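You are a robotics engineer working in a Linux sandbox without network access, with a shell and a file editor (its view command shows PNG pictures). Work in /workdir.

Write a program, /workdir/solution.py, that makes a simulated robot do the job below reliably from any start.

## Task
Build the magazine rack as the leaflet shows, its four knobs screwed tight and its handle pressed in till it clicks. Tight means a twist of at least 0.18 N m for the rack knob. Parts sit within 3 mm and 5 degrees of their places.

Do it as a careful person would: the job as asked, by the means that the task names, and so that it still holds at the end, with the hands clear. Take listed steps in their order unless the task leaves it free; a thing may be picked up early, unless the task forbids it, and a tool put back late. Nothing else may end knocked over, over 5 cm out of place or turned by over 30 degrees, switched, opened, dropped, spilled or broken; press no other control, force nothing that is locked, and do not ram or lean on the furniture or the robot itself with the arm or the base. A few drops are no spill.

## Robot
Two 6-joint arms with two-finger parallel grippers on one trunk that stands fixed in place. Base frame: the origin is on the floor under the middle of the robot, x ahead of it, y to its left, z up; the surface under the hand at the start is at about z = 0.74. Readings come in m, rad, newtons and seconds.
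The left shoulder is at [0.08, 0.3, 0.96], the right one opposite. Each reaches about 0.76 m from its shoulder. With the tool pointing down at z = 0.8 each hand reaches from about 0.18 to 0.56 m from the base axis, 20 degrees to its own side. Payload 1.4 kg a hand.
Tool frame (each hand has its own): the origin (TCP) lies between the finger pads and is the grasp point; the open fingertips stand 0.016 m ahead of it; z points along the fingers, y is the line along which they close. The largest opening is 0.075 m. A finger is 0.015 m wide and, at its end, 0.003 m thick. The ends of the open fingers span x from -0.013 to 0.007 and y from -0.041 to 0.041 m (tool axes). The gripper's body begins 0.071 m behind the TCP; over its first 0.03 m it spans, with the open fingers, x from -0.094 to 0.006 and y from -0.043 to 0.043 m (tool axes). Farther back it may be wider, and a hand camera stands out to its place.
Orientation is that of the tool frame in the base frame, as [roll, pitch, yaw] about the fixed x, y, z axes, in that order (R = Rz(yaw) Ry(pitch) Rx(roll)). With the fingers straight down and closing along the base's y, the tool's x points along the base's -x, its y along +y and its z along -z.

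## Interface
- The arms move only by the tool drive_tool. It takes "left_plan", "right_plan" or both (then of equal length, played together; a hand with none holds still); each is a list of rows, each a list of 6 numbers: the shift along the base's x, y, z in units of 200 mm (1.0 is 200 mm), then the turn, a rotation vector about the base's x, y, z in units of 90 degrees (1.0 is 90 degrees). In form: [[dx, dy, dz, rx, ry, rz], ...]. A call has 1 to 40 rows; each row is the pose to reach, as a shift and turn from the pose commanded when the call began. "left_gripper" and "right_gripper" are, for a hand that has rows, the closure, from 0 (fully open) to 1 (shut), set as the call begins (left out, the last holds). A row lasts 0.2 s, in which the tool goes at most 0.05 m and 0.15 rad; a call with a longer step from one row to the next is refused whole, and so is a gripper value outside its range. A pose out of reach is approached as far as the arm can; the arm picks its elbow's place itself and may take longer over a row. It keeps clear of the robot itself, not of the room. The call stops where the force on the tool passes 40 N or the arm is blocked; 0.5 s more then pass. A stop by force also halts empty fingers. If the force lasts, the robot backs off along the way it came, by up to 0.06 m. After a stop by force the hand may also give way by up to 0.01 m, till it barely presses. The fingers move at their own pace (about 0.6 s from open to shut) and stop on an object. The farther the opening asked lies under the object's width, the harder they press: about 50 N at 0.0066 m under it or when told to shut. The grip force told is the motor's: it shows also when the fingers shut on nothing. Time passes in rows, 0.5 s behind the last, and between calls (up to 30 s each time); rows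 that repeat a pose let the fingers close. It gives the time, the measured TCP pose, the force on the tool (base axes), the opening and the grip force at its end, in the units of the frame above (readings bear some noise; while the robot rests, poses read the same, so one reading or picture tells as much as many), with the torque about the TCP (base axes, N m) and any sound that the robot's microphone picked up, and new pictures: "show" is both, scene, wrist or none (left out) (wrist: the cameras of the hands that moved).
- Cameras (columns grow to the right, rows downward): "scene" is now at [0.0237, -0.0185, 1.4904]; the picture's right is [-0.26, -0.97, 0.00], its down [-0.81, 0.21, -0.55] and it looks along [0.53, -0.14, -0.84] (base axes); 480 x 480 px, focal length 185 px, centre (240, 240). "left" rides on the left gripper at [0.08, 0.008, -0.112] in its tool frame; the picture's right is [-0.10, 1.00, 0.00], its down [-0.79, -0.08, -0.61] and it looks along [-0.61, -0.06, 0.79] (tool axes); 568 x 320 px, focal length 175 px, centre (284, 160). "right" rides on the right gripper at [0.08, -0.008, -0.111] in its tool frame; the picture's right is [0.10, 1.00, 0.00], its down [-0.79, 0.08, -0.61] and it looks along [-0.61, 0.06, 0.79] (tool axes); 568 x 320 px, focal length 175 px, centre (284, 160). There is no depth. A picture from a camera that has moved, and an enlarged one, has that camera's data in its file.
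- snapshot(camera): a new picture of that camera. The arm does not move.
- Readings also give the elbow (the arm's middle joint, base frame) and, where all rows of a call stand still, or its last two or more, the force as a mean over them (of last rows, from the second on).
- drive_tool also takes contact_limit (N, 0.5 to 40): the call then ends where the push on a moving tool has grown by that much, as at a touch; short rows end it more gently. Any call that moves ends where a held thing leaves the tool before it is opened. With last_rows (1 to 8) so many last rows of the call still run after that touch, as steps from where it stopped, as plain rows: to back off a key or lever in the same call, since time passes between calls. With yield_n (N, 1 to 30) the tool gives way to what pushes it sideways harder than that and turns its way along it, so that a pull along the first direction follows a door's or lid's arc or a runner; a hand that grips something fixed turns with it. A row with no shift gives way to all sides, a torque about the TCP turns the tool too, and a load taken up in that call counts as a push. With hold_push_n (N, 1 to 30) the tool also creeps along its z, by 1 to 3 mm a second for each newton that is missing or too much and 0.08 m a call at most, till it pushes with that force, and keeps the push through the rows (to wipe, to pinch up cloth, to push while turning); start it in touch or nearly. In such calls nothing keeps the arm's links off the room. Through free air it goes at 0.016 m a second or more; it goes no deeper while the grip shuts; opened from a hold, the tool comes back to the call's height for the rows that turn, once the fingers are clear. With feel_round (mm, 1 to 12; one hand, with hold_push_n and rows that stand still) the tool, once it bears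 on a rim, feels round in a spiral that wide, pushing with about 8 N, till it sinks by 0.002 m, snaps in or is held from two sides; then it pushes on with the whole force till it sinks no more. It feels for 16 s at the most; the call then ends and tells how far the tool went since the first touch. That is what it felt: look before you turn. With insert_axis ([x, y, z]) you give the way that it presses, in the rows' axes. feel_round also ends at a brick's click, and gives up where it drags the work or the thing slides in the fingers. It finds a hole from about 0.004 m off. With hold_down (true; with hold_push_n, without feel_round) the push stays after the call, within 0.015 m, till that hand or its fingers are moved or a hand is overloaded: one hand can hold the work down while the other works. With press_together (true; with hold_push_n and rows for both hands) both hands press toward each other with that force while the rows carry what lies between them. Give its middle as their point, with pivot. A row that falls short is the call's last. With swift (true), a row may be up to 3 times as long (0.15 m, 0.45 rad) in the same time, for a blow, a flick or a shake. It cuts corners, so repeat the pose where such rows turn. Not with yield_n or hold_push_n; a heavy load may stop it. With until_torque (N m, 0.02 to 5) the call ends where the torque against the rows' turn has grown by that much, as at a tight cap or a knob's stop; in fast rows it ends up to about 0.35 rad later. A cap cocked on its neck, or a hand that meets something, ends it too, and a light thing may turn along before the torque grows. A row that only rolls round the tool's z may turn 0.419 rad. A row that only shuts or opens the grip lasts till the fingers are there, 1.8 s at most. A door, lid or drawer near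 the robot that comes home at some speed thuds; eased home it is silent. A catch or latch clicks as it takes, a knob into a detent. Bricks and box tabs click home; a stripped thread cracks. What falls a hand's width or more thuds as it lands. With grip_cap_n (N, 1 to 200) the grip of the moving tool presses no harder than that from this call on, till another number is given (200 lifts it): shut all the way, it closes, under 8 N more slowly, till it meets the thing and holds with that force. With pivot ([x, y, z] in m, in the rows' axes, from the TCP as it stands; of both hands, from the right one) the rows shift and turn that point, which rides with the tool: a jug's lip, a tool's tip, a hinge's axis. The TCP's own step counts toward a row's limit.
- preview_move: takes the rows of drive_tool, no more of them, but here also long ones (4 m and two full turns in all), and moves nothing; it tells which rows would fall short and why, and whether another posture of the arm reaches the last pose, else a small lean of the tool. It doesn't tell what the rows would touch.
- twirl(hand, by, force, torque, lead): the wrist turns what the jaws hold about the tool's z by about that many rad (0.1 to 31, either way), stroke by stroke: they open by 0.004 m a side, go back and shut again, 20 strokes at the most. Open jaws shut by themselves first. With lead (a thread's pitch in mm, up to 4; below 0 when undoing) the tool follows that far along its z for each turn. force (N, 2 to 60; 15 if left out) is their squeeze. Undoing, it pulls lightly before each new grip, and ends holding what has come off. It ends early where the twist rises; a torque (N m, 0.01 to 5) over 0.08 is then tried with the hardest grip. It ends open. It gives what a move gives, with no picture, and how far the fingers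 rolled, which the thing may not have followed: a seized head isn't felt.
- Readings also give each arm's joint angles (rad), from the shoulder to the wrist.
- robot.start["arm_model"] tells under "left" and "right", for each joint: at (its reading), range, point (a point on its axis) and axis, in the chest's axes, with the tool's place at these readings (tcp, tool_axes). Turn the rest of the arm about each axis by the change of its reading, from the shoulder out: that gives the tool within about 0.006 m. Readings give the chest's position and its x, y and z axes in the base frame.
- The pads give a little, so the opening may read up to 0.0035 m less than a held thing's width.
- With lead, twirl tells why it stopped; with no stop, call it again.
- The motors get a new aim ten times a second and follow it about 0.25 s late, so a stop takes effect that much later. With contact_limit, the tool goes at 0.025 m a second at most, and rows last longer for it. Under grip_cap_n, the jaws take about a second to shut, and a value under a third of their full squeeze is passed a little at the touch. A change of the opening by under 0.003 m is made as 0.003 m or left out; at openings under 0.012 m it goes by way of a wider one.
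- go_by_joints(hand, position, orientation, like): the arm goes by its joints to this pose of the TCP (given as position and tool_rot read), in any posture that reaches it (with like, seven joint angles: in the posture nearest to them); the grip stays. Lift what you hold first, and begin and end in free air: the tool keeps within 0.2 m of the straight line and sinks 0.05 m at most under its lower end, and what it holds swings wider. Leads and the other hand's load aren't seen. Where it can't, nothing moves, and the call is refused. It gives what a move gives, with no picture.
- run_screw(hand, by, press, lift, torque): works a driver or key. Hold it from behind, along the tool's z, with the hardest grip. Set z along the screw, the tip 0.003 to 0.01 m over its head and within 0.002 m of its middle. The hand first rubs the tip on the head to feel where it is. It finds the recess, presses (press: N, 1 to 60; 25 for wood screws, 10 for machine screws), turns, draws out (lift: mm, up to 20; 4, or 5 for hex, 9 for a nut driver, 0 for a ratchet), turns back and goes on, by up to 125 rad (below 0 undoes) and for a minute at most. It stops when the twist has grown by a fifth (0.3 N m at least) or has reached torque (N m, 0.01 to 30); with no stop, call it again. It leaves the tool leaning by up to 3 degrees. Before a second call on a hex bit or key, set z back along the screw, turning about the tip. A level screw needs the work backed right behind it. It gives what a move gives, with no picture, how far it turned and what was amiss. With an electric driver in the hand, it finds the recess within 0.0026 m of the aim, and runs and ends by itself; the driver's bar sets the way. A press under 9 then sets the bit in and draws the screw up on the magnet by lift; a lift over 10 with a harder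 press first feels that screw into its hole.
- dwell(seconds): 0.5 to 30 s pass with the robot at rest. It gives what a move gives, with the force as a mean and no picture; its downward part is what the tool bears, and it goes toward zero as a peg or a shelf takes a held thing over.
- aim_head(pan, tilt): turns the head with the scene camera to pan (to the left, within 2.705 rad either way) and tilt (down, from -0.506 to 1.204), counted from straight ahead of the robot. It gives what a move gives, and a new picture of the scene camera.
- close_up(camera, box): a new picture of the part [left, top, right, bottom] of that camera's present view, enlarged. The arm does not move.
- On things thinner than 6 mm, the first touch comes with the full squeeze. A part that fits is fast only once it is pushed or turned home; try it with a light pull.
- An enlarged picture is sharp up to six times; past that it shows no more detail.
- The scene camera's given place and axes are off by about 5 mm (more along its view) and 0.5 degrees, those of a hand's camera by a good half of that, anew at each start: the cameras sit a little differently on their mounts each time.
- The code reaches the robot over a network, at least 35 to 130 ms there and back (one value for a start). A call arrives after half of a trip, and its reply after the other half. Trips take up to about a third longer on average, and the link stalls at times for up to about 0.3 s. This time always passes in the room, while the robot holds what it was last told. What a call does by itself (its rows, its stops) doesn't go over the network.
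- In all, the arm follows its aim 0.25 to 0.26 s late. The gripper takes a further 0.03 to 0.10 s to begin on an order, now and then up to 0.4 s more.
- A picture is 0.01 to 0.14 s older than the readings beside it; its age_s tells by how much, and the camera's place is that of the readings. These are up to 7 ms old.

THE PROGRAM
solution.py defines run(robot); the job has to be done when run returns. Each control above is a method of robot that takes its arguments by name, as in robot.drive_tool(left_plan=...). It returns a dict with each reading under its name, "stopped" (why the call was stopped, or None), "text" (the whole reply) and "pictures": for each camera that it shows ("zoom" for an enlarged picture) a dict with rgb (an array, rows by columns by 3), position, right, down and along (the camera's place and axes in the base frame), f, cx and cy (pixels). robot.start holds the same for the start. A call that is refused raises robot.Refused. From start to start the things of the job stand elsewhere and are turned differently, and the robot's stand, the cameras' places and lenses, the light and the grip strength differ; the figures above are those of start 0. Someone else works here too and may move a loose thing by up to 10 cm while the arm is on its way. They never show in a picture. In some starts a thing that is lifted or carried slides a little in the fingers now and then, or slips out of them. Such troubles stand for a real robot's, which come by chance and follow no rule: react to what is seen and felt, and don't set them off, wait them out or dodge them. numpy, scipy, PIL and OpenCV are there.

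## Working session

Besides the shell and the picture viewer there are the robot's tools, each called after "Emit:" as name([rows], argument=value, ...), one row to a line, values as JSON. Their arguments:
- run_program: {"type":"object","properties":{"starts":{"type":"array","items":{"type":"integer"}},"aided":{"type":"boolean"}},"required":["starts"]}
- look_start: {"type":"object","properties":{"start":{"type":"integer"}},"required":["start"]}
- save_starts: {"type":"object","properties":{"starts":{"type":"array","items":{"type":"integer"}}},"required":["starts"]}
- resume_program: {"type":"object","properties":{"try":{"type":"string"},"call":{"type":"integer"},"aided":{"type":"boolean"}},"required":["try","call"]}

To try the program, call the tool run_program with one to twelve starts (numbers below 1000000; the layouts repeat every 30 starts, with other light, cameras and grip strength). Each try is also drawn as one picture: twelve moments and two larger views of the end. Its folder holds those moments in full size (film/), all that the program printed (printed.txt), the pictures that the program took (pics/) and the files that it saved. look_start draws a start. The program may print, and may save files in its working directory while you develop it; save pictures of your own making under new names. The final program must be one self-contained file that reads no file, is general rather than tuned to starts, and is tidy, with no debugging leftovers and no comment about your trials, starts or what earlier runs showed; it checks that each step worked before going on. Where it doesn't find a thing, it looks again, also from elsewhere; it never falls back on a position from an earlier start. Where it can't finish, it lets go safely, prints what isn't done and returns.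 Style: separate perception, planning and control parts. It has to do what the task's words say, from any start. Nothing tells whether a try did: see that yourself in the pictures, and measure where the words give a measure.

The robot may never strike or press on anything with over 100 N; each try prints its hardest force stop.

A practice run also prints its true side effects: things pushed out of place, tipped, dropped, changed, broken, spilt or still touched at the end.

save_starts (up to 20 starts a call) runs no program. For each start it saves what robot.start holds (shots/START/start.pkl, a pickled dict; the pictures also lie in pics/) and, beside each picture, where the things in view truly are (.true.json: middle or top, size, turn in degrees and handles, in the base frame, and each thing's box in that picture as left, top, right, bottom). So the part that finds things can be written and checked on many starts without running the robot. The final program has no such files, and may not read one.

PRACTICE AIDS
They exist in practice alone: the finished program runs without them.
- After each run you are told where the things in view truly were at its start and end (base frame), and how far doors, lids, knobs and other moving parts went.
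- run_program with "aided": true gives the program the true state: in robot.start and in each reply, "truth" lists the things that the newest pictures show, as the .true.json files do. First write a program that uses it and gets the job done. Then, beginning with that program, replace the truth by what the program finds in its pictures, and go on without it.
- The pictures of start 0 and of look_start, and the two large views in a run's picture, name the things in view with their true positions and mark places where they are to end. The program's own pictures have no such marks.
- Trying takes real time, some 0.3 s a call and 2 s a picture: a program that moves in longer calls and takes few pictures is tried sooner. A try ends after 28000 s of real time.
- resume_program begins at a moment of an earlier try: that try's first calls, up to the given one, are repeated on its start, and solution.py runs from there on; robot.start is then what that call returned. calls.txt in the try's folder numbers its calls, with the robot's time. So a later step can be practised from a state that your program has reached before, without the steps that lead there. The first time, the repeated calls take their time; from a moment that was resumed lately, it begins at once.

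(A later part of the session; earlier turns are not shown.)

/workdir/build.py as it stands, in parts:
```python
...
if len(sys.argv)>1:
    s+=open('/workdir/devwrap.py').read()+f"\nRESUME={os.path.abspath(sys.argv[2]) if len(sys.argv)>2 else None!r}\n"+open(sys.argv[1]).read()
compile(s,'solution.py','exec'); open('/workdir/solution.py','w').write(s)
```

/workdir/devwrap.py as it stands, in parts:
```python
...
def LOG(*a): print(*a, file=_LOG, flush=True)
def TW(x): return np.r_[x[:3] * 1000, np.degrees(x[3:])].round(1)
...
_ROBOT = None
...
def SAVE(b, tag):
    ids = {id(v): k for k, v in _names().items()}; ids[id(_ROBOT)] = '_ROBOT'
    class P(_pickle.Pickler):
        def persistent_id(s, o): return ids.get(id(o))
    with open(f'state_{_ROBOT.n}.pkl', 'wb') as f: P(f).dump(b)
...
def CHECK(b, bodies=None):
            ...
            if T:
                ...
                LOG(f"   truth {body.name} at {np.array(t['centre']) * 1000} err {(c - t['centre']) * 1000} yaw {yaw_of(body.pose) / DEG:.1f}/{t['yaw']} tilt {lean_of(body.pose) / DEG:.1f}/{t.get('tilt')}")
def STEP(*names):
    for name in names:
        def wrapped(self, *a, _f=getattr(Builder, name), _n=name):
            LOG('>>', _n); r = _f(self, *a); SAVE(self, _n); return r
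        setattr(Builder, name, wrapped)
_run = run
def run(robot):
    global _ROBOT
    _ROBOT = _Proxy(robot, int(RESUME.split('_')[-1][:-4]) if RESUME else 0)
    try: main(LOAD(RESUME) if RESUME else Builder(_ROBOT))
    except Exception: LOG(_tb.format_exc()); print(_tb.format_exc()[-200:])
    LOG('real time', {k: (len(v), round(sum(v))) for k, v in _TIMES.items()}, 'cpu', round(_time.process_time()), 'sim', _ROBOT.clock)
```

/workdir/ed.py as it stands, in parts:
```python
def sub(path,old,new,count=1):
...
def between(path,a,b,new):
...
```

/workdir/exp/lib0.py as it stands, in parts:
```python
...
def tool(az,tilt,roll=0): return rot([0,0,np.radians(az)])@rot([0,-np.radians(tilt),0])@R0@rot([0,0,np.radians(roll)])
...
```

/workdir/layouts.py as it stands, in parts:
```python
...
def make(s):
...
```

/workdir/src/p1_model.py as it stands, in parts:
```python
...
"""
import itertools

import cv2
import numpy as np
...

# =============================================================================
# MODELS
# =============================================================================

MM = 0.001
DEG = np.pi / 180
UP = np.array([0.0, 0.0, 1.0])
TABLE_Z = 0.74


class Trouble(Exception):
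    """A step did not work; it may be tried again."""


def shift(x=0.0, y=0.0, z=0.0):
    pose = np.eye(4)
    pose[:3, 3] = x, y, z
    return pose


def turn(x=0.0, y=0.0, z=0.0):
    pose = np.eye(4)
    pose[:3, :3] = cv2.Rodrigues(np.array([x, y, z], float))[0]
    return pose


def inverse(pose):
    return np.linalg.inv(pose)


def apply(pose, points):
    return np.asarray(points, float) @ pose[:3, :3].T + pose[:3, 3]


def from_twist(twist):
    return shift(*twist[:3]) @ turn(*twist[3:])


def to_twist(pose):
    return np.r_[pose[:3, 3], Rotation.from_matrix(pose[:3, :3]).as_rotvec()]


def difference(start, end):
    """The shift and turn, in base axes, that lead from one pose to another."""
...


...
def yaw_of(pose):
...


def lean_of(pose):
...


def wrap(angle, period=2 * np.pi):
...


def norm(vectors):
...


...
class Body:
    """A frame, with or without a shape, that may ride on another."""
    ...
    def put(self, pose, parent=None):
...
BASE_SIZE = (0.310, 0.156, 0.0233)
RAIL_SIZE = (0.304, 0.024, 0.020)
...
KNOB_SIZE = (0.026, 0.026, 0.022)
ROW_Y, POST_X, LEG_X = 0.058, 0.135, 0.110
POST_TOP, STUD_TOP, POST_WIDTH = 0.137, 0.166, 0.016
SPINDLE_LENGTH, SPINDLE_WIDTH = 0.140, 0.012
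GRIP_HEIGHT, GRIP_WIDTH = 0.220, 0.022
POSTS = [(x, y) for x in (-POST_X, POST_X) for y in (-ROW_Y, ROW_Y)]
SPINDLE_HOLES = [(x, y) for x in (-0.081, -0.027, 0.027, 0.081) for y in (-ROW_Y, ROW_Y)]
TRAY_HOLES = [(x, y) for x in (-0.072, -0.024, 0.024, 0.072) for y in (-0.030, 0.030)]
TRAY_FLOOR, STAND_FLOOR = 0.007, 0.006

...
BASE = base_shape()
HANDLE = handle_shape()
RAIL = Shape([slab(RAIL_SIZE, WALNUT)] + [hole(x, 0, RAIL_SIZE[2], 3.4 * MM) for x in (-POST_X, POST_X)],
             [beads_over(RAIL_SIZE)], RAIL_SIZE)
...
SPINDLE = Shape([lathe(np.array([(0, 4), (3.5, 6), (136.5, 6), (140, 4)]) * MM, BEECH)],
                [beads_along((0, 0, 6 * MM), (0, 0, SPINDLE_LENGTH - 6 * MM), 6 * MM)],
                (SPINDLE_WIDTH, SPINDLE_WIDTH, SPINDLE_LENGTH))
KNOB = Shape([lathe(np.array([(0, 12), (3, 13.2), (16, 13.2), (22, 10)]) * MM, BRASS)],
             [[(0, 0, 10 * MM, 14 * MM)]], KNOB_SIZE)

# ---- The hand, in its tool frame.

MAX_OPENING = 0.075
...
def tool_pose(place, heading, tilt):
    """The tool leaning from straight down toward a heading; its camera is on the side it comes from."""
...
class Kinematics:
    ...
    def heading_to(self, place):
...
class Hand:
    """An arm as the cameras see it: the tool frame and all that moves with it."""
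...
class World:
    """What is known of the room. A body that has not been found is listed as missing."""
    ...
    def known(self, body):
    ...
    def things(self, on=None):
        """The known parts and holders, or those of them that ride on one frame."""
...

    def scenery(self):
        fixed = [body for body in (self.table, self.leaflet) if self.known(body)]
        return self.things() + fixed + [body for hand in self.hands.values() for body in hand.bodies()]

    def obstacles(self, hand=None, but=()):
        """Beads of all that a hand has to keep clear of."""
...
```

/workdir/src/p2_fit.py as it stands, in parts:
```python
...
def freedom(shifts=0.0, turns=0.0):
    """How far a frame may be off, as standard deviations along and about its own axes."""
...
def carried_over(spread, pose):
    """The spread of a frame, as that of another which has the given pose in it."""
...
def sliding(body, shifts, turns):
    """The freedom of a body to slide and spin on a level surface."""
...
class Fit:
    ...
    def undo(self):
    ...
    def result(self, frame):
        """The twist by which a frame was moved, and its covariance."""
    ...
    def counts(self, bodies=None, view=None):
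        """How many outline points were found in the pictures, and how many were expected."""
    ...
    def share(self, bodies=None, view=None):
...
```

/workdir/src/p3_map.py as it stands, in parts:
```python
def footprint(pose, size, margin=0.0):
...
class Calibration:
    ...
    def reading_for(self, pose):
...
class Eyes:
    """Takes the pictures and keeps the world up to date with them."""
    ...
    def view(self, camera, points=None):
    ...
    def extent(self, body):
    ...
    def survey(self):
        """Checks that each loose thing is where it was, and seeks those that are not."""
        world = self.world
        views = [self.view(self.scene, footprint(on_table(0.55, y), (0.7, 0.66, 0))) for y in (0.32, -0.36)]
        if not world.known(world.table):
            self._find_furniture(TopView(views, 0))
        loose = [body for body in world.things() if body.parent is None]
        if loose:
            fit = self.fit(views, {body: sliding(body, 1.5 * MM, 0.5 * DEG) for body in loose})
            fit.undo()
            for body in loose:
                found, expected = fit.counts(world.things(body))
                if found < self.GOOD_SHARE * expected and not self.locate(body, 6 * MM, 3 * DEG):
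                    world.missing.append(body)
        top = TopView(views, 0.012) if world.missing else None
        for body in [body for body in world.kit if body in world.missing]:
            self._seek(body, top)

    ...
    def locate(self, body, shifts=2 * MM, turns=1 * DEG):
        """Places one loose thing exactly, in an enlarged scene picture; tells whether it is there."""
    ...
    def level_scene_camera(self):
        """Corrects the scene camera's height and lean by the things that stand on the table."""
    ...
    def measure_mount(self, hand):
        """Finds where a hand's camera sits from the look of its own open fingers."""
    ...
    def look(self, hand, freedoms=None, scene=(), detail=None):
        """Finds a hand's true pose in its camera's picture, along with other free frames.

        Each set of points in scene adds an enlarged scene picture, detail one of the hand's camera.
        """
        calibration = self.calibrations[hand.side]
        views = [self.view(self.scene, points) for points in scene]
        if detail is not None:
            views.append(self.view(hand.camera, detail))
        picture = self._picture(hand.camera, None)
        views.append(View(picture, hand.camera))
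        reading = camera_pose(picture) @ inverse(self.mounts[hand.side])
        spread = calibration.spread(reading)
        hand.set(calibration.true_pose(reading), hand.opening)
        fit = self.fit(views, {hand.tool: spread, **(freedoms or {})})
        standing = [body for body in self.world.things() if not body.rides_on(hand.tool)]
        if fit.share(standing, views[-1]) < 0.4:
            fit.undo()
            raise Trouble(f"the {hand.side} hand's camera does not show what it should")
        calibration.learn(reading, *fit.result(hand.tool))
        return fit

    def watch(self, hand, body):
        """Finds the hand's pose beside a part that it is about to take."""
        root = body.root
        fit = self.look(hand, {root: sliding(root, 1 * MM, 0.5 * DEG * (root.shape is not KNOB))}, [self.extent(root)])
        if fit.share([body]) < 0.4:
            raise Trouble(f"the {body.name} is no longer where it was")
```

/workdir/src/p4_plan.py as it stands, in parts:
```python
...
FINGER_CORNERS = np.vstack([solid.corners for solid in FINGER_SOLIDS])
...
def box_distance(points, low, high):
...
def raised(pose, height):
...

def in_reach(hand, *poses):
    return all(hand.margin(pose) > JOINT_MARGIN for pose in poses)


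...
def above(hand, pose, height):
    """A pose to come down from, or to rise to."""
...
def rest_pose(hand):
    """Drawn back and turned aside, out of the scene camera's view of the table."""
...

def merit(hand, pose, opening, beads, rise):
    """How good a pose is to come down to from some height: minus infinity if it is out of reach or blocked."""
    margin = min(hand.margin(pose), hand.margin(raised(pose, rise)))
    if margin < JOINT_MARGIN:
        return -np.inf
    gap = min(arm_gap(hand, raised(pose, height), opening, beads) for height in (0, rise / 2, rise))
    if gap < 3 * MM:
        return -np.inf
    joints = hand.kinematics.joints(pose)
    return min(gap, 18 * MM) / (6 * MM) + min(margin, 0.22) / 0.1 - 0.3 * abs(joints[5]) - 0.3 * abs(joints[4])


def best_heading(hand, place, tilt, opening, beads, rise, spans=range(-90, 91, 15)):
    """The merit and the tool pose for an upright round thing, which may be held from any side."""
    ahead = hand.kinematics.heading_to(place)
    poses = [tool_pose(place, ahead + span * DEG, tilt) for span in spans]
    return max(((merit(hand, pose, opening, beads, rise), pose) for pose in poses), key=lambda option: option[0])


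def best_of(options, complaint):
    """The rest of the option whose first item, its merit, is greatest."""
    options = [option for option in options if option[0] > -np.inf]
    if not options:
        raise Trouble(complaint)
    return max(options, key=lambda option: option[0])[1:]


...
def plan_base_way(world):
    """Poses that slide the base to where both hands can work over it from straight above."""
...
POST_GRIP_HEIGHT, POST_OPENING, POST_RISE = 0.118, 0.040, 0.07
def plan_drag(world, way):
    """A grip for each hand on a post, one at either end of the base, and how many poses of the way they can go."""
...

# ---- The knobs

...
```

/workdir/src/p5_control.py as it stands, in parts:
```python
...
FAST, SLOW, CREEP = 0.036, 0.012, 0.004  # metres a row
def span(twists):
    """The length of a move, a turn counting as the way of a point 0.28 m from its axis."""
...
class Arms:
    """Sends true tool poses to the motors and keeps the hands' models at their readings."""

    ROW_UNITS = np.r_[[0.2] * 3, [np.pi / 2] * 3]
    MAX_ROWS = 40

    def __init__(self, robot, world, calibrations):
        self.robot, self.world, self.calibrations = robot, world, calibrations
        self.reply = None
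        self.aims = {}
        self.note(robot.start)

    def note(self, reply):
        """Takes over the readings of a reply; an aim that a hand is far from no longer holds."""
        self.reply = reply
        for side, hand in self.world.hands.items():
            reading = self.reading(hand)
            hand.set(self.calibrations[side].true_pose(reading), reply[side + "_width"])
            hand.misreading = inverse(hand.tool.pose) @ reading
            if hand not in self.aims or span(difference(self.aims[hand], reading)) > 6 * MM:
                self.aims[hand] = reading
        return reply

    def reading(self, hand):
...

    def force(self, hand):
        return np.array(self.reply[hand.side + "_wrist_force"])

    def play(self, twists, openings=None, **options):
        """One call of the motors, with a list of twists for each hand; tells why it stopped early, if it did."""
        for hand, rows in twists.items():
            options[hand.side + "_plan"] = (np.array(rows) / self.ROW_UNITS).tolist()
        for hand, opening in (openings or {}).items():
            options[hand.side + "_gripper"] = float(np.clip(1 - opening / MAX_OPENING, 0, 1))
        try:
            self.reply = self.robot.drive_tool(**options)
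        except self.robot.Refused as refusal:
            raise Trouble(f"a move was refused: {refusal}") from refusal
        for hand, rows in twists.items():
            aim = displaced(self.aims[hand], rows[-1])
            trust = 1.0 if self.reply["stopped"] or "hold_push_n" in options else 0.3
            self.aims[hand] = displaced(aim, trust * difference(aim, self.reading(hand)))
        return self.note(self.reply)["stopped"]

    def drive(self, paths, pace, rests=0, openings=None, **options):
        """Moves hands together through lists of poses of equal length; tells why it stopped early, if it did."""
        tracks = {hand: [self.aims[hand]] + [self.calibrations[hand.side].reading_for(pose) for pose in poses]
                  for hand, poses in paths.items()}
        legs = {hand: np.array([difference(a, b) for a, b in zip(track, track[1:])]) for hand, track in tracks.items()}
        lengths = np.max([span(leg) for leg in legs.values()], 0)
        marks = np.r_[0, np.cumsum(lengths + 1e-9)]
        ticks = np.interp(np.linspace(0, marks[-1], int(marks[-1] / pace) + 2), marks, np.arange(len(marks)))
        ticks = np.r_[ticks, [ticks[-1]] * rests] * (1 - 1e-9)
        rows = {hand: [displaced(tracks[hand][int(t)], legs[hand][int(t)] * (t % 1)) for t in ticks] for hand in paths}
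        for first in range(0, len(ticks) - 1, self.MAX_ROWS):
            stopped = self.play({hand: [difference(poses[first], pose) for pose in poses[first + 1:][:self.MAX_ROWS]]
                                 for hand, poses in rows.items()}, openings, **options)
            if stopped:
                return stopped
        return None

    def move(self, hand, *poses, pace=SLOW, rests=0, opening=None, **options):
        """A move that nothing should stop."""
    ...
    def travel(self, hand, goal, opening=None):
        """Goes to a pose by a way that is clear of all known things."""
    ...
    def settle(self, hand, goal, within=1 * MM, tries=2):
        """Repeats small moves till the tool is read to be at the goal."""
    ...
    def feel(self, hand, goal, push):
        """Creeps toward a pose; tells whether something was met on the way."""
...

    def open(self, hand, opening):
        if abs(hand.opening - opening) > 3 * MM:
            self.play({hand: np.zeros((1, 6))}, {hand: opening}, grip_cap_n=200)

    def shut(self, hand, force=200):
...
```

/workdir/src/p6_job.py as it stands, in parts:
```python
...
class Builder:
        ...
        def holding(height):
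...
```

```bash
cd /workdir && mkdir -p bak && cp -r src bak/01 && rm -f .gitignore && cat > /tmp/e.py <<'EOF'
from ed import *
between('p4_plan.py','def best_heading(','def best_of(','')
between('p4_plan.py','# ---- The knobs','', '''# ---- Taking and placing the parts

def spins(count):
    return [turn(z=2 * np.pi * k / count) for k in range(count)]


@dataclass
class Handling:
    """How a kind of part is gripped and fitted."""

    width: float  # between the pads
    opening: float  # of the fingers as they come and go
    rise: float  # frees it from its holder or seat
    likes: list  # the motions that leave it the same
    holds: list  # tool poses in its frame, each after its cost
    pegs: list  # its points that have to meet their holes or studs
    depth: float  # how high over its seat they meet them
    play: float  # how far aside they may be and still go in
    home: float  # under this height over its seat it has gone in


TILTS = np.arange(0, 56, 5) * DEG
HANDLING = {
    SPINDLE: Handling(SPINDLE_WIDTH, 0.028, 0.05,
                      [end @ spin for end in (np.eye(4), shift(z=SPINDLE_LENGTH) @ turn(x=np.pi)) for spin in spins(24)],
                      [(4 * tilt, tool_pose(UP * 0.112, 0, tilt)) for tilt in TILTS[2:9]],
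                      [(0, 0, 0)], BASE_SIZE[2] - HOLE_FLOOR, 2.2 * MM, 4 * MM),
    RAIL: Handling(RAIL_SIZE[1], 0.04, 0.05, spins(2),
                   [(3 * tilt + 60 * abs(x), tool_pose((x, 0, 0.019), 0, tilt))
                    for tilt in TILTS for x in np.arange(-0.09, 0.1, 0.03)],
                   [(x, 0, 0) for x in (-POST_X, POST_X)], STUD_TOP - POST_TOP, 1.5 * MM, 2.5 * MM),
    KNOB: Handling(KNOB_SIZE[0] + MM, 0.042, 0.04, spins(24),
                   [(4 * tilt, tool_pose((-0.009 * np.sin(tilt), 0, 0.02), 0, tilt)) for tilt in TILTS],
                   [(0, 0, 0)], STUD_TOP - RAIL_TOP, 1.5 * MM, 7.5 * MM),
    HANDLE: Handling(GRIP_WIDTH, 0.045, 0.06, spins(2),
                     [(3 * tilt + 60 * abs(x), tool_pose((x, 0, GRIP_HEIGHT), 0, tilt))
                      for tilt in TILTS for x in (0, -0.035)],
                     [(x, 0, 0) for x in (-LEG_X, LEG_X)], BASE_SIZE[2] - HOLE_FLOOR, 2.2 * MM, 4 * MM),
}
BEST_MERIT = 5.2
FIRST_STROKE = 8  # of a knob's like turns


def best_take(hand, shape, pose, hold, beads):
    """The merit and the tool pose to take a part with a hold, the fingertips staying over what it rests on."""
    handling = HANDLING[shape]
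    floor = min(apply(pose, solid.corners)[:, 2].min() for solid in shape.solids)
    finger = FINGER_CORNERS + (0, handling.opening / 2, 0)
    options = [(-np.inf, None)]
    for take in (pose @ like @ hold for like in handling.likes):
        if take[2, 2] < -0.4 and abs(take[2, 1]) < 0.2:
            lowest = apply(take, [finger, finger * (1, -1, 1)])[..., 2].min()
            take = raised(take, max(floor + 2.5 * MM - lowest, 0))
            options.append((merit(hand, take, handling.opening, beads, handling.rise), take))
    return max(options, key=lambda option: option[0])


def best_leave(hand, shape, grip, seats, beads, stroke=0):
    """The merit and the pose for a held part at one of the seats, the first ones by choice, with room for a stroke."""
    handling, options = HANDLING[shape], [(-np.inf, None)]
    for rank, seat in enumerate(seats):
        poses = [seat @ like for like in handling.likes]
        merits = [merit(hand, pose @ grip, handling.opening, beads, handling.rise) for pose in poses]
        merits = np.min([np.roll(merits, k) for k in range(stroke + 1)], 0)
        options.append((merits.max() - 0.3 * rank, poses[merits.argmax()]))
    return max(options, key=lambda option: option[0])


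def plan_fetch(world, parts, seats, stroke=0):
    """The hand, the part and the tool pose to take it with, such that it can go on to one of the seats."""
    options = [(-np.inf,)]
    for part, hand in itertools.product(parts, world.hands.values()):
        beads = world.obstacles(but=[part])
        for cost, hold in sorted(HANDLING[part.shape].holds, key=lambda option: option[0]):
            cost += 8 * norm(part.place - seats[0][:3, 3])
            if 2 * BEST_MERIT - cost < max(option[0] for option in options):
                break
            worth, take = best_take(hand, part.shape, part.pose, hold, beads)
            if worth > -np.inf:
                worth += best_leave(hand, part.shape, inverse(part.pose) @ take, seats, beads, stroke)[0]
                options.append((worth - cost, hand, part, take))
    return best_of(options, f"no {parts[0].name} can be brought to its place" if parts else "a part is missing")


def plan_leave(world, hand, seats, stroke=0):
    """The pose in which a hand can best put its load on one of the seats."""
    load = hand.load
    option = best_leave(hand, load.shape, inverse(load.local), seats, world.obstacles(but=[load]), stroke)
    return best_of([option], f"the {load.name} cannot be brought to its place")[0]


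# ---- The knobs

def finished_beads(world, pose, but=()):
    """The obstacles as they will be once the rack stands at a pose."""
    rack = [(BASE, np.eye(4))] + [(shape, seat) for shape in (RAIL, KNOB) for seat in SEATS[shape]]
    return np.vstack([world.obstacles(but=[world.base, *world.spindles, *world.rails, *but])]
                     + [Body("part", shape, pose @ seat).beads() for shape, seat in rack])


def handy(world, pose, beads):
    """Whether some hand could take a knob that stands at a pose from nearly straight above."""
    return any(best_take(hand, KNOB, pose, hold, beads)[0] > 2
               for hand in world.hands.values() for _, hold in HANDLING[KNOB].holds[:4:3])


def distance_from_way(places, way):
    half = np.array(BASE_SIZE[:2]) / 2
    return np.min([box_distance(apply(inverse(pose), places)[..., :2], -half, half) for pose in way], 0)


def in_the_way(world, knob, way):
    now = distance_from_way(knob.place, [world.base.pose])
    return distance_from_way(knob.place, way) < min(0.026, now - MM)


def free_spots(world, knob, way):
    """Poses on the table, beside the base's way, where a knob can wait for its turn; the best first."""
    now, later = world.obstacles(but=[knob]), finished_beads(world, way[-1], [knob])
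    spots = np.array([(x, y, TABLE_Z) for x in np.arange(0.25, 0.6, 0.015) for y in np.arange(-0.6, 0.6, 0.015)])
    top, low = np.array(world.table.shape.size[:2]) / 2, now[now[:, 2] < TABLE_Z + 0.05]
    room = np.min([(cdist(spots[:, :2], low[:, :2]) - low[:, 3]).min(1), distance_from_way(spots, way),
                   -box_distance(apply(inverse(world.table.pose), spots)[:, :2], -top, top)], 0)
    options = []
    for hand in world.hands.values():
        foot = hand.kinematics.foot
        crowd = sum(other.place[1] * foot[1] > 0 and not in_the_way(world, other, way)
                    for other in world.waiting(KNOB) if other is not knob)
        appeal = 60 * np.minimum(room, 0.055) - norm(spots - knob.place) - 3 * abs(norm((spots - foot)[:, :2]) - 0.33)
        appeal[(room < 0.032) | (spots[:, 1] * foot[1] < 0)] = -np.inf
        for _ in range(6):
            k = appeal.argmax()
            if appeal[k] > -np.inf and handy(world, shift(*spots[k]), later):
                options.append((appeal[k] - 2 * (crowd >= 2), shift(*spots[k])))
            appeal[norm(spots - spots[k]) < 0.035] = -np.inf
    return [spot for _, spot in sorted(options, key=lambda option: -option[0])]


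def plan_strokes(world, knob):
    """The hand to turn a knob on its stud, and its poses in the knob's frame along one clockwise stroke."""
    handling, options = HANDLING[KNOB], []
    beads = world.obstacles(but=[knob, world.base, *world.spindles, *world.rails])
    for hand, (cost, hold) in itertools.product(world.hands.values(), handling.holds[:8]):
        ahead = hand.kinematics.heading_to(knob.place) - yaw_of(knob.pose)
        grips = [shift(z=2 * MM) @ turn(z=ahead + angle) @ hold for angle in np.linspace(88, -88, 11) * DEG]
        merits = [merit(hand, knob.pose @ grip, handling.opening, beads, 0.01) for grip in grips]
        for free, stroke in itertools.groupby(zip(merits, grips), key=lambda option: option[0] > -np.inf):
            merits, stroke = zip(*stroke)
            if free and len(stroke) > 3:
                options.append((len(stroke) + 0.5 * min(merits) - cost, hand, stroke))
    return best_of(options, "a knob cannot be turned")


''')
sub('p4_plan.py','''def merit(hand, pose, opening, beads, rise):
    """How good a pose is to come down to from some height: minus infinity if it is out of reach or blocked."""
    margin = min(hand.margin(pose), hand.margin(raised(pose, rise)))
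''','''def merit(hand, pose, opening, beads, rise):
    """How good a pose is to come down to from some height: minus infinity if it is out of reach or blocked."""
    margin = min(hand.margin(pose), hand.margin(raised(pose, rise))) if pose[2, 2] < 0.2 else 0
''')
sub('p1_model.py','import itertools\n','import itertools\nfrom dataclasses import dataclass\n')
sub('p1_model.py','POST_TOP, STUD_TOP, POST_WIDTH = 0.137, 0.166, 0.016','POST_TOP, RAIL_TOP, STUD_TOP, POST_WIDTH = 0.137, 0.157, 0.166, 0.016')
sub('p1_model.py','SPINDLE_HOLES = [(x, y) for x in (-0.081, -0.027, 0.027, 0.081) for y in (-ROW_Y, ROW_Y)]','SPINDLE_HOLES = [(x, y) for y in (-ROW_Y, ROW_Y) for x in (-0.081, -0.027, 0.027, 0.081)]')
sub('p1_model.py','TRAY_FLOOR, STAND_FLOOR = 0.007, 0.006','HOLE_FLOOR, TRAY_FLOOR, STAND_FLOOR = 0.008, 0.007, 0.006')
sub('p1_model.py','''
# ---- The hand, in its tool frame.''','''
# Where the parts go, in the base's frame. With its x to the robot's left, the far row comes first.
SEATS = {SPINDLE: [shift(x, y, HOLE_FLOOR) for x, y in SPINDLE_HOLES],
         RAIL: [shift(0, y, POST_TOP) for y in (-ROW_Y, ROW_Y)],
         KNOB: [shift(x, y, RAIL_TOP) for x, y in POSTS],
         HANDLE: [shift(z=HOLE_FLOOR)]}

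# ---- The hand, in its tool frame.''')
sub('p1_model.py','''    def scenery(self):''','''    def seated(self, shape, seat):
        """The part that has been put on a seat of the base, or None."""
        parts = [part for part in self.things(self.base) if part.shape is shape]
        return next((part for part in parts if norm(part.local[:2, 3] - seat[:2, 3]) < 8 * MM), None)

    def waiting(self, shape):
        """The known parts of a kind that are not yet on a seat."""
        seated = [self.seated(shape, seat) for seat in SEATS[shape]]
        return [part for part in self.things() if part.shape is shape and part not in seated]

    def lose(self, body):
        body.put(body.pose)
        self.missing.append(body)

    def scenery(self):''')
# eyes
sub('p3_map.py','''            fit.undo()
            for body in loose:
                found, expected = fit.counts(world.things(body))
                if found < self.GOOD_SHARE * expected and not self.locate(body, 6 * MM, 3 * DEG):
                    world.missing.append(body)
''','''            shifted = [body for body in loose if norm(fit.result(body)[0][:3]) > 2 * MM]
            fit.undo()
            for body in loose:
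                found, expected = fit.counts(world.things(body))
                if (body in shifted or found < 0.7 * expected) and not self.locate(body, 6 * MM, 3 * DEG):
                    world.lose(body)
''')
sub('p3_map.py','''        if fit.share(standing, views[-1]) < 0.4:''','''        found, expected = fit.counts(standing, views[-1])
        if found < 0.4 * expected - 4:''')
# arms
sub('p5_control.py','''        return self.note(self.reply)["stopped"]
''','''        self.note(self.reply)
        for hand in twists:
            self._check_load(hand)
        return self.reply["stopped"]

    def _check_load(self, hand):
        load = hand.load
        if load is not None and hand.opening < HANDLING[load.shape].width / 2:
            hand.load = None
            self.world.lose(load)
            raise Trouble(f"the {load.name} slipped out of the fingers")
''')
sub('p5_control.py','''        self.reply = reply
        for side''','''        self.reply = reply
        self.sounds += [row for row in reply["text"].splitlines() if row.startswith("heard")]
        for side''')
sub('p5_control.py','''        self.aims = {}
''','''        self.aims = {}
        self.sounds = []
''')
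sub('p5_control.py','''    def force(self, hand):
        return np.array(self.reply[hand.side + "_wrist_force"])
''','''    def twist_felt(self, hand):
        """The torque against a clockwise turn about the vertical."""
        return self.reply[hand.side + "_wrist_torque"][2]
''')
sub('p5_control.py','''        for first in range(0, len(ticks) - 1, self.MAX_ROWS):
            stopped = self.play({hand: [difference(poses[first], pose) for pose in poses[first + 1:][:self.MAX_ROWS]]
''','''        for first in range(0, len(ticks) - 1, self.MAX_ROWS):
            stopped = self.play({hand: [difference(poses[first], pose) for pose in poses[first + 1:][:self.MAX_ROWS]]
''')
sub('p5_control.py','MAX_ROWS = 40','MAX_ROWS = 24')
sub('p5_control.py','''    def open(self, hand, opening):''','''    def swing(self, hand, poses, opening, **options):
        """A quick stroke through the poses, one row each, while the fingers go to an opening."""
        rows = [difference(self.aims[hand], self.calibrations[hand.side].reading_for(pose)) for pose in poses]
        stopped = self.play({hand: rows[:1] + rows}, {hand: opening}, swift=True, **options)
        if stopped:
            raise Trouble(f"the {hand.side} hand was stopped: {stopped}")

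    def open(self, hand, opening):''')
open('/workdir/src/p6_job.py','w').write('''# =============================================================================
# JOB
# =============================================================================

# Where to aim, in units of a part's play, as one try after another fails to go in.
AIMS = [(0, 0)] * 2 + [(np.cos(a), np.sin(a)) for a in np.array([0, 180, 60, 240, 120, 300]) * DEG]


class Builder:
    ATTEMPTS = 6
    TIGHT = 0.32  # as read: the 0.18 N m asked for, the wrist's friction and a margin

    def __init__(self, robot):
        self.world = World({side: Hand(side, (0.06, y, 0.96)) for side, y in (("left", 0.3), ("right", -0.3))})
        self.hands = list(self.world.hands.values())
        self.eyes = Eyes(robot, self.world)
        self.arms = Arms(robot, self.world, self.eyes.calibrations)
        self.todo = [("clear the view", self.wake), ("find the parts", self.get_bearings),
                     ("place the base", self.bring_base)]
        self.todo += [("set a spindle", self.set_spindle)] * len(SEATS[SPINDLE])
        self.todo += [("set a rail", self.set_rail, seat) for seat in SEATS[RAIL]]
        for seat in SEATS[KNOB]:
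            self.todo += [("screw on a knob", self.screw_knob, seat)]
        self.todo += [("press in the handle", self.set_handle, seat) for seat in SEATS[HANDLE]]
        self.todo += [("check the rack", self.inspect)]

    def build(self):
        """Works through the steps, trying each again after a fresh look if it fails."""
        failures = 0
        while self.todo and failures < self.ATTEMPTS:
            name, step, *arguments = self.todo[0]
            try:
                if failures:
                    self.recover()
                step(*arguments)
            except Trouble as trouble:
                print(f"{name}: {trouble}")
                failures += 1
            else:
                self.finish_step()
                failures = 0

    def finish_step(self):
        self.todo.pop(0)

    # ---- Getting ready, and getting out of trouble

    def wake(self):
        """Lifts the hands out from among the things and draws them aside."""
        arms, (left, right) = self.arms, self.hands
        self.eyes.open({hand.side: arms.reading(hand) for hand in self.hands})
        arms.open(right, 0.03)
        paths = {right: [shift(0, 0.02, 0.04) @ right.tool.pose, shift(-0.02, 0.04, 0.09) @ right.tool.pose],
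                 left: [raised(left.tool.pose, 0.04), shift(-0.02, 0, 0.09) @ left.tool.pose]}
        arms.drive(paths, SLOW)
        arms.drive({hand: [tool_pose(hand.kinematics.foot * (1, 0.9, 1) + (0.19, 0, 0.08), 0, 15 * DEG), rest_pose(hand)]
                    for hand in self.hands}, FAST)

    def get_bearings(self):
        """Finds the things, and learns from them where the cameras and the hands truly are."""
        self.eyes.survey()
        if not self.world.known(self.world.base):
            raise Trouble("the base is not to be seen")
        self.eyes.level_scene_camera()
        for hand in self.hands:
            heading = hand.kinematics.heading_to(self.world.base.place)
            place = hand.kinematics.foot + (0.29 * np.cos(heading), 0.29 * np.sin(heading), 0.05)
            self.arms.travel(hand, tool_pose(place, heading, 10 * DEG), MAX_OPENING)
            self.eyes.measure_mount(hand)
            self.eyes.look(hand)
            self.park(hand)

    def park(self, *hands):
        for hand in hands:
            if norm(hand.tool.place - rest_pose(hand)[:3, 3]) > 0.03:
                self.arms.travel(hand, rest_pose(hand))

    def withdraw(self, hand):
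        """Lets go of what is not a load, and rises."""
        if norm(hand.tool.place - rest_pose(hand)[:3, 3]) > 0.03:
            if hand.load is None and hand.opening < 0.028:
                self.arms.open(hand, hand.opening + 0.014)
            self.arms.move(hand, above(hand, hand.tool.pose, np.clip(1.08 - hand.tool.place[2], 0, 0.06)))

    def recover(self):
        for hand in self.hands:
            self.withdraw(hand)
        self.park(*[hand for hand in self.hands if hand.load is None])
        self.eyes.survey()

    # ---- Taking and placing

    def reach_round(self, hand, body, pose, opening, rise):
        """Brings the open fingers down round a part."""
        arms, grip = self.arms, inverse(body.pose) @ pose
        arms.open(hand, opening)
        arms.travel(hand, above(hand, pose, rise))
        self.eyes.watch(hand, body)
        arms.settle(hand, above(hand, body.pose @ grip, rise), 2.5 * MM)
        arms.move(hand, raised(body.pose @ grip, 5 * MM), rests=1)
        self.eyes.watch(hand, body)
        arms.settle(hand, body.pose @ grip, 1.5 * MM)

    def fetch(self, parts, seats, stroke=0):
        """Takes and lifts one of the parts, unless one is held already; returns the hand."""
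        for hand in self.hands:
            if hand.load is not None:
                return hand
        hand, part, pose = plan_fetch(self.world, parts, seats, stroke)
        handling, grip = HANDLING[part.shape], inverse(part.pose) @ pose
        self.park(*[other for other in self.hands if other is not hand])
        self.reach_round(hand, part, pose, handling.opening, handling.rise)
        self.arms.shut(hand)
        if abs(hand.opening - handling.width + MM) > 3 * MM:
            raise Trouble(f"the fingers missed the {part.name}")
        beside = to_twist(inverse(hand.tool.pose) @ part.pose @ grip) * (1, 0, 1, 0, 1, 0)
        part.put(hand.tool.pose @ from_twist(beside) @ inverse(grip), hand.tool)
        hand.load = part
        self.arms.move(hand, raised(hand.tool.pose, handling.rise))
        return hand

    def touch_down(self, hand, spot):
        """Lowers the load till it stands at a spot, which tells how deep it lies in the fingers."""
        load = hand.load
        self.arms.travel(hand, holding(hand, spot, 0.02))
        self.eyes.look(hand)
        self.arms.feel(hand, holding(hand, spot, -7 * MM), 15)
        self.eyes.look(hand)
        LOG('   touch', TW(difference(spot, load.pose)))
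        load.put(raised(load.pose, spot[2, 3] - load.place[2]), hand.tool)

    def release(self, hand, pose, parent=None):
        load, hand.load = hand.load, None
        load.put(pose, parent)
        self.arms.open(hand, HANDLING[load.shape].opening)
        return load

    def lower_in(self, hand, pose):
        """Lines the load up over its pose on the base and lowers it till it is seen to have gone in."""
        arms, base, load = self.arms, self.world.base, hand.load
        handling, seat = HANDLING[load.shape], inverse(base.pose) @ pose

        def offsets(aim):
            self.eyes.sight(hand, base.pose @ seat)
            LOG('   offsets', 1000 * (apply(load.pose, handling.pegs) - apply(base.pose @ aim, handling.pegs)).ravel(), round(lean_of(load.pose) / DEG, 1)); CHECK(self, [load, base])
            return apply(load.pose, handling.pegs) - apply(base.pose @ aim, handling.pegs)

        arms.travel(hand, holding(hand, pose, handling.depth + 0.014))
        self.eyes.sight(hand, pose, looseness=2)
        for aside in AIMS:
            aim = shift(*np.multiply(aside, handling.play)) @ seat
            for _ in range(3):
                arms.move(hand, holding(hand, base.pose @ aim, handling.depth + 4 * MM), rests=1)
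                if norm(offsets(aim)[:, :2]).max() < handling.play:
                    break
            for deeper in (0, 5 * MM):
                arms.feel(hand, holding(hand, base.pose @ aim, handling.home - 6.5 * MM - deeper), 15)
                height = offsets(seat)[:, 2].max()
                if height < handling.home:
                    return base.pose @ seat
                if height > handling.depth - 5 * MM:
                    break
        raise Trouble(f"the {load.name} does not go in")

    def mount(self, parts, seats):
        """Fetches one of the parts and lowers it onto one of the base's seats; returns the hand and the pose."""
        hand = self.fetch(parts, [self.world.base.pose @ seat for seat in seats])
        return hand, self.lower_in(hand, plan_leave(self.world, hand, [self.world.base.pose @ seat for seat in seats]))

    def leave(self, hand, pose):
        """Lets go of a part on the base and rises clear of it."""
        part = self.release(hand, pose, self.world.base)
        self.arms.move(hand, raised(hand.tool.pose, HANDLING[part.shape].rise))
        self.eyes.look(hand, {part: freedom((0.3 * MM, 0.3 * MM, 3 * MM), (DEG, DEG, 0))}, [self.eyes.extent(part)])
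        CHECK(self, [part, self.world.base])
        part.put(pose, self.world.base)

    # ---- Step 1: the base

    def bring_base(self):
        """Slides the base to where both hands reach it, and sets the knobs where they can be taken later."""
        world = self.world
        for _ in range(3):
            way = plan_base_way(world)
            if span(difference(world.base.pose, way[-1])) < 0.02:
                break
            self.move_knobs([knob for knob in world.waiting(KNOB) if in_the_way(world, knob, way)], way)
            self.drag_base(way)
        if yaw_of(world.base.pose) < 0:
            world.base.put(world.base.pose @ turn(z=np.pi))
        self.move_knobs([knob for knob in world.waiting(KNOB)
                         if not handy(world, knob.pose, finished_beads(world, world.base.pose, [knob]))], [world.base.pose])

    def move_knobs(self, knobs, way):
        for knob in knobs:
            try:
                self.move_knob([knob], free_spots(self.world, knob, way))
            except NoPlan:
                continue

    def move_knob(self, knobs, spots, parent=None):
        hand = self.fetch(knobs, spots)
        spot = plan_leave(self.world, hand, spots)
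        self.touch_down(hand, spot)
        knob = self.release(hand, shift(*hand.load.place), parent)
        self.arms.move(hand, raised(hand.tool.pose, HANDLING[KNOB].rise))
        self.eyes.watch(hand, knob)

    def drag_base(self, way):
        """Takes a post in each hand and draws the base along the way, as far as they reach."""
        arms, base = self.arms, self.world.base
        grips, count = plan_drag(self.world, way)
        self.park(*self.hands)
        for hand, grip in grips.items():
            self.reach_round(hand, base, base.pose @ grip, POST_OPENING, POST_RISE)
        for hand in grips:
            arms.shut(hand, 30)
        if any(abs(hand.opening - POST_WIDTH) > 3 * MM for hand in grips):
            raise Trouble("the fingers missed a post")
        poses = [raised(pose, 4 * MM) for pose in [base.pose] + way[:count]] + [way[count - 1]]
        arms.drive({hand: [pose @ grip for pose in poses] for hand, grip in grips.items()}, SLOW, rests=1)
        base.put(min(way, key=lambda pose: sum(norm(hand.tool.place - (pose @ grip)[:3, 3]) for hand, grip in grips.items())))
        for hand in grips:
            arms.open(hand, POST_OPENING)
        arms.drive({hand: [above(hand, hand.tool.pose, POST_RISE)] for hand in grips}, SLOW)
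        self.park(*self.hands)
        if not self.eyes.locate(base, 6 * MM, 2.5 * DEG):
            raise Trouble("the base did not come along")
        self.eyes.survey()

    # ---- Steps 2 and 3: the spindles and the rails

    def set_spindle(self):
        world = self.world
        free = [seat for seat in SEATS[SPINDLE] if world.seated(SPINDLE, seat) is None]
        spindles = sorted(world.waiting(SPINDLE), key=lambda spindle: norm(spindle.place - world.base.place))
        if free:
            self.leave(*self.mount(spindles, free[:1]))

    def set_rail(self, seat):
        if self.world.seated(RAIL, seat) is None:
            self.leave(*self.mount(self.world.waiting(RAIL), [seat]))

    # ---- Step 4: the knobs

    def screw_knob(self, seat):
        if self.world.seated(KNOB, seat) is None:
            self.start_knob(seat)
        knob = self.world.seated(KNOB, seat)
        hand, stroke = plan_strokes(self.world, knob)
        for other in self.hands:
            if other is not hand:
                self.withdraw(other)
                self.park(other)
        if norm(hand.tool.place - knob.place) > 0.03:
            self.reach_round(hand, knob, knob.pose @ stroke[0], HANDLING[KNOB].opening, HANDLING[KNOB].rise)
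        self.run_down(hand, knob, stroke)
        self.tighten(hand, knob, stroke)
        self.arms.move(hand, above(hand, hand.tool.pose, HANDLING[KNOB].rise))

    def start_knob(self, seat):
        """Sets a knob on its stud and turns it, pressing, till the thread has taken it."""
        world, base = self.world, self.world.base
        try:
            hand = self.fetch(world.waiting(KNOB), [base.pose @ seat], FIRST_STROKE)
        except NoPlan:
            on_rails = [base.pose @ shift(share * seat[0, 3], y, RAIL_TOP) for share in (0.5, 0.25, 0) for y in (ROW_Y, -ROW_Y)]
            self.move_knob(world.waiting(KNOB), on_rails, base)
            hand = self.fetch(world.waiting(KNOB), [base.pose @ seat], FIRST_STROKE)
        pose = plan_leave(world, hand, [base.pose @ seat], FIRST_STROKE)
        self.touch_down(hand, shift(*base.pose[:3, 0] * -0.025 * np.sign(seat[0, 3])) @ pose)
        pose = self.lower_in(hand, pose)
        self.arms.move(hand, *[holding(hand, pose @ inverse(like), 2 * MM) for like in HANDLING[KNOB].likes[:FIRST_STROKE + 1]],
                       pace=FAST)
        self.release(hand, raised(pose, 5.5 * MM), base)

    def swing_back(self, hand, knob, stroke):
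        """Takes the open fingers back to the start of the stroke; returns how high the knob stands over the rail."""
        base = self.world.base
        poses = [knob.pose @ grip for grip in stroke]
        here = np.argmin([span(difference(hand.tool.pose, pose)) for pose in poses])
        if span(difference(hand.tool.pose, poses[here])) > 0.02:
            self.arms.move(hand, poses[here], pace=FAST)
        self.arms.swing(hand, poses[here::-1], 0.038)
        fit = self.eyes.look(hand, {base: sliding(base, 2 * MM, 0.7 * DEG), knob: freedom((0, 0, MM))})
        if fit.share([knob]) < 0.3:
            raise Trouble("the knob is not on its stud")
        LOG('   height', round((knob.local[2, 3] - RAIL_TOP) * 1000, 1), 'centre', TW(difference(knob.pose @ stroke[0], hand.tool.pose))); CHECK(self, [knob])
        return knob.local[2, 3] - RAIL_TOP

    def run_down(self, hand, knob, stroke):
        """Spins a knob down to the rail with a light grip, which slips once it is there."""
        for _ in range(200 // len(stroke)):
            if self.swing_back(hand, knob, stroke) < 0.8 * MM:
                return
            self.arms.swing(hand, [knob.pose @ grip for grip in stroke], 0, grip_cap_n=12)
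        if self.swing_back(hand, knob, stroke) > 2.5 * MM:
            raise Trouble("the knob does not run down")

    def tighten(self, hand, knob, stroke):
        """Turns a knob slowly with the full grip till the twist that is felt at rest is enough."""
        arms = self.arms
        sweep = -wrap(yaw_of(stroke[-1] @ inverse(stroke[0])))
        for _ in range(6):
            arms.shut(hand)
            poses = [knob.pose @ turn(z=-angle) @ stroke[0] for angle in np.arange(0, sweep, 2.5 * DEG)]
            arms.drive({hand: poses}, 1.5 * SLOW, rests=3, until_torque=0.15)
            here = np.argmin([span(difference(hand.tool.pose, pose)) for pose in poses])
            for pose in poses[here + 1:]:
                arms.move(hand, pose, pace=FAST, rests=3)
                if arms.twist_felt(hand) >= self.TIGHT:
                    break
            tight = arms.twist_felt(hand) >= self.TIGHT
            arms.open(hand, HANDLING[KNOB].opening)
            if tight:
                knob.local[2, 3] = RAIL_TOP
                return
            self.swing_back(hand, knob, stroke)
        raise Trouble("the knob does not come tight")

    # ---- Step 5: the handle

    def set_handle(self, seat):
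        arms = self.arms
        if self.world.seated(HANDLE, seat) is not None:
            return
        arms.sounds.clear()
        hand, pose = self.mount(self.world.waiting(HANDLE), [seat])
        for depth, push in ((8 * MM, 20), (14 * MM, 30), (20 * MM, 38)):
            arms.feel(hand, holding(hand, pose, -depth), push)
            if any("snap" in sound or "click" in sound for sound in arms.sounds):
                arms.move(hand, holding(hand, pose))
                self.leave(hand, pose)
                return
        raise Trouble("the handle does not click")

    def inspect(self):
        self.park(*self.hands)


def run(robot):
    Builder(robot).build()
''')
sub('p5_control.py','''# =============================================================================
# JOB
# =============================================================================
''','',0) if '# JOB' in open('/workdir/src/p5_control.py').read() else None
sub('p1_model.py','''def shift(x''','''class NoPlan(Trouble):
    """Nothing that the hands could do is in reach and clear."""


def shift(x''')
sub('p4_plan.py','raise Trouble(complaint)','raise NoPlan(complaint)')
sub('p4_plan.py','''def in_reach(''','''def holding(hand, pose, height=0.0):
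    """The tool pose that has a hand's load at some height over a pose."""
    return raised(pose, height) @ inverse(hand.load.local)


def in_reach(''')
sub('p4_plan.py','''    for part, hand in itertools.product(parts, world.hands.values()):''','''    for part, hand in itertools.product(parts if seats else [], world.hands.values()):''')
between('p3_map.py','    def watch(self','', '''    def watch(self, hand, body):
        """Finds the hand's pose beside a part that it is about to take."""
        root = body.root
        freedoms = {root: sliding(root, 1 * MM, 0.5 * DEG)}
        if body.shape is KNOB:
            freedoms[body] = sliding(body, 2 * MM, 0)
        if self.look(hand, freedoms, [self.extent(root)]).share([body]) < 0.4:
            raise Trouble(f"the {body.name} is no longer where it was")

    def sight(self, hand, seat, looseness=1.0):
        """Measures a hand's load and its seat on the base in the same pictures."""
        load, base = hand.load, self.world.base
        length, width, height = load.shape.size
        lowest = TABLE_Z + (0.03 if load.shape is RAIL else RAIL_TOP if load.shape is KNOB else 0)
        flat = footprint(seat, (length, width, 0), np.array([0.02, 0.02, 0]))[:, :2]
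        points = np.array([(x, y, z) for x, y in flat for z in (lowest, self.extent(load)[:, 2].max())])
        for scale in (looseness, 4):
            slip = carried_over(scale * freedom((1.5 * MM, 0.5 * MM, 1.5 * MM), (0.5 * DEG, 2 * DEG, 0.5 * DEG)), load.local)
            if load.shape is KNOB:
                slip = sliding(load, scale * 1.2 * MM, 0)
            fit = self.look(hand, {base: sliding(base, scale * 0.7 * MM, scale * 0.2 * DEG), load: slip}, [points], points)
            if fit.share([load]) > 0.45:
                return
        raise Trouble(f"the {load.name} does not lie in the fingers as it should")


''')
sub('/workdir/devwrap.py','''def STEP(*names):
    for name in names:
        def wrapped(self, *a, _f=getattr(Builder, name), _n=name):
            LOG('>>', _n); r = _f(self, *a); SAVE(self, _n); return r
        setattr(Builder, name, wrapped)
''','''_print = print
def print(*a, **k):
    if 'file' not in k: LOG('!!', *a); a = (f'#{_ROBOT.n}',) + a
    _print(*a, **k)
UNTIL = None
def finish_step(self):
    name = self.todo.pop(0)[0]; SAVE(self, name)
    if UNTIL and UNTIL(self, name): raise KeyboardInterrupt
Builder.finish_step = finish_step
''')
sub('/workdir/devwrap.py','''    except Exception: LOG''','''    except KeyboardInterrupt: pass
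    except Exception: LOG''')
EOF
./py /tmp/e.py && tail -c 300 src/p5_control.py && cat > exp/all.py <<'EOF'
def main(b):
    b.build(); b.eyes.view(b.eyes.scene); CHECK(b)
EOF
cat > exp/a8.py <<'EOF'
from layouts import *
tl=lambda a:f'{180-lean_of(a)/DEG:.0f}'
def carry(W,parts,seats,stroke=0,parent=None):
    h,p,a=plan_fetch(W,parts,seats,stroke)
    w,pose=best_leave(h,p.shape,inverse(p.pose)@a,seats,W.obstacles(but=[p]),stroke); x=(inverse(p.pose)@a)[0,3]
    p.put(pose,parent); return p,f' {h.side[0]}{tl(a)}'+(f'@{x*1000:.0f}' if abs(x)>.02 else '')
for s in map(int,sys.argv[1:]) if sys.argv[1:] else range(20):
    W=make(s);t=time.time();way=plan_base_way(W);g=way[-1];B=W.base
    out=f'{s} goal {g[:2,3].round(3)} {yaw_of(g)/DEG:.0f}'
    def moves(ks,way):
        o=''
        for k in ks:
            try: o+=carry(W,[k],free_spots(W,k,way))[1]
            except NoPlan: o+=' X'
        return o
    try:
        out+=moves([k for k in W.knobs if in_the_way(W,k,way)],way)
        while way:
            gr,n=plan_drag(W,way);out+=f' |drag{n}';B.put(way[n-1]);way=way[n:]
        if yaw_of(B.pose)<0: B.put(B.pose@turn(z=np.pi))
        out+=moves([k for k in W.knobs if not handy(W,k.pose,finished_beads(W,B.pose,[k]))],[B.pose])
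        for shape,n in ((SPINDLE,'sp'),(RAIL,'rail')):
            out+=' |'+n
            for seat in SEATS[shape]: out+=carry(W,sorted(W.waiting(shape),key=lambda p:norm(p.place-B.place)),[B.pose@seat],0,B)[1].replace('l','').replace('r','')
        out+=' |kn'
        for seat in SEATS[KNOB]:
            try: k,o=carry(W,W.waiting(KNOB),[B.pose@seat],FIRST_STROKE,B)
            except NoPlan:
                out+=' relay'+carry(W,W.waiting(KNOB),[B.pose@shift(sh*seat[0,3],y,RAIL_TOP) for sh in (.5,.25,0) for y in (ROW_Y,-ROW_Y)],0,B)[1]
                k,o=carry(W,W.waiting(KNOB),[B.pose@seat],FIRST_STROKE,B)
            h,st=plan_strokes(W,k); out+=o+f'/{h.side[0]}{tl(st[0])}x{len(st)}'
        out+=' |h'+carry(W,[W.handle],[B.pose@SEATS[HANDLE][0]],0,B)[1]
    except Trouble as e: out+=' !!'+str(e)
    print(out,f'{time.time()-t:.0f}s',flush=True)
EOF
(./py exp/a8.py 0 1 2 3 4 5 6 7 8 9 > /tmp/a.txt 2>&1 & ./py exp/a8.py 10 11 12 13 14 15 16 17 18 19 > /tmp/b.txt 2>&1; wait; cat /tmp/a.txt /tmp/b.txt)
```

```text
opped: {stopped}")

    def open(self, hand, opening):
        if abs(hand.opening - opening) > 3 * MM:
            self.play({hand: np.zeros((1, 6))}, {hand: opening}, grip_cap_n=200)

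    def shut(self, hand, force=200):
        self.play({hand: np.zeros((3, 6))}, {hand: 0.0}, grip_cap_n=force)


0 goal [ 0.33  -0.048] -90 l0 r0 |drag12 r30 |sp 30 20 10 15 15 10 10 15 |rail 5 0 |kn r0/r0x11 r0/r0x11 relay l0 !!no knob can be brought to its place 33s
1 goal [0.384 0.   ] -90 l0 l10 r0 |drag11 r45 |sp 25 20 10 15 15 10 10 15 |rail 20 5 |kn relay r0 !!no knob can be brought to its place 32s
2 goal [0.33  0.016] -90 r0 r0 l0 l0 |drag20 |sp 15 10 10 15 15 10 10 15 |rail 15 5 |kn r0/r0x11 r0/r0x11 l0/l0x11 l0/l0x11 |h r25 22s
3 goal [0.372 0.   ] 90 l0 r0 r0 |drag12 |sp 25 15 10 15 15 15 20 20 |rail 20 5 |kn relay r0 !!no knob can be brought to its place 29s
4 goal [0.42  0.064] 90 r0 r0 |drag26 l25 |sp 25 15 10 15 10 10 10 15 |rail 40 20 |kn relay r10 !!no knob can be brought to its place 27s
5 goal [0.33 0.  ] 90 l0 r0 l0 r0 |drag18 |sp 20 10 10 15 15 10 10 15 |rail 10 0 |kn r0/r0x11 r0/r0x11 l0/l0x11 l0/l0x11 |h r35 25s
6 goal [0.33 0.04] -90 r0 r15 |drag14 |sp 15 10 10 15 15 10 10 15 |rail 15 5 |kn r0/r0x11 r0/r0x11 l0/l0x11 l0/l0x11 |h r25 24s
7 goal [ 0.33  -0.008] -90 l0 r0 r0 |drag17 l0 |sp 20 10 10 15 15 10 10 15 |rail 10 15@-30 |kn r0/r0x11 r0/r0x11 l0/l0x11 l0/l0x11 |h r35 29s
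8 goal [ 0.414 -0.04 ] -90 r0 l0 r0 |drag16 |sp 40 30 25 15 25 15 20 25 |rail 25 15 |kn relay r0 !!no knob can be brought to its place 27s
9 goal [0.366 0.032] -90 l0 r15 r0 |drag16 |sp 20 10 10 15 20 20 20 25 |rail 25 10@30 |kn relay l10 !!no knob can be brought to its place 30s
10 goal [0.33  0.016] -90 l0 r0 |drag12 r40 |sp 15 10 10 15 15 10 10 15 |rail 15 5 |kn r0/r0x11 r0/r0x11 l0/l0x11 l0/l0x11 |h r30 27s
11 goal [ 0.366 -0.008] -90 r0 r35 l0 r0 |drag19 |sp 25 15 10 15 15 10 10 15 |rail 15 5 |kn relay r0 !!no knob can be brought to its place 36s
12 goal [ 0.366 -0.032] -90 l0 l0 r0 r0 |drag18 |sp 30 20 10 15 15 10 10 15 |rail 15 5 |kn r0/r0x11 r0/r0x11 relay l0 !!no knob can be brought to its place 33s
13 goal [0.378 0.   ] -90 l0 r0 r0 |drag15 |sp 25 20 10 15 15 10 10 15 |rail 20 5 |kn relay r0 !!no knob can be brought to its place 31s
14 goal [0.366 0.   ] -90 r0 l0 |drag15 |sp 25 15 10 15 15 10 10 15 |rail 20 5 |kn relay r0 !!no knob can be brought to its place 26s
15 goal [0.372 0.   ] 90 r0 r25 |drag24 |sp 25 15 10 15 15 10 10 15 |rail 20 5 |kn relay r0 !!no knob can be brought to its place 28s
16 goal [ 0.372 -0.032] 90 r0 |drag26 r35 |sp 30 20 15 15 15 10 10 15 |rail 15 0 |kn relay r0 !!no knob can be brought to its place 36s
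17 goal [0.372 0.   ] -90 r0 r0 |drag14 |sp 25 15 10 15 15 10 10 20 |rail 20 5 |kn relay r0 !!no knob can be brought to its place 29s
18 goal [ 0.33  -0.008] -90 l0 l0 r0 r0 |drag14 |sp 20 10 10 15 15 10 10 15 |rail 10 0 |kn r0/r0x11 relay r0 !!no knob can be brought to its place 36s
19 goal [0.372 0.   ] -90 l0 r0 r0 |drag10 |sp 25 15 10 15 15 10 10 15 |rail 20 10 |kn relay r0 !!no knob can be brought to its place 31s
```

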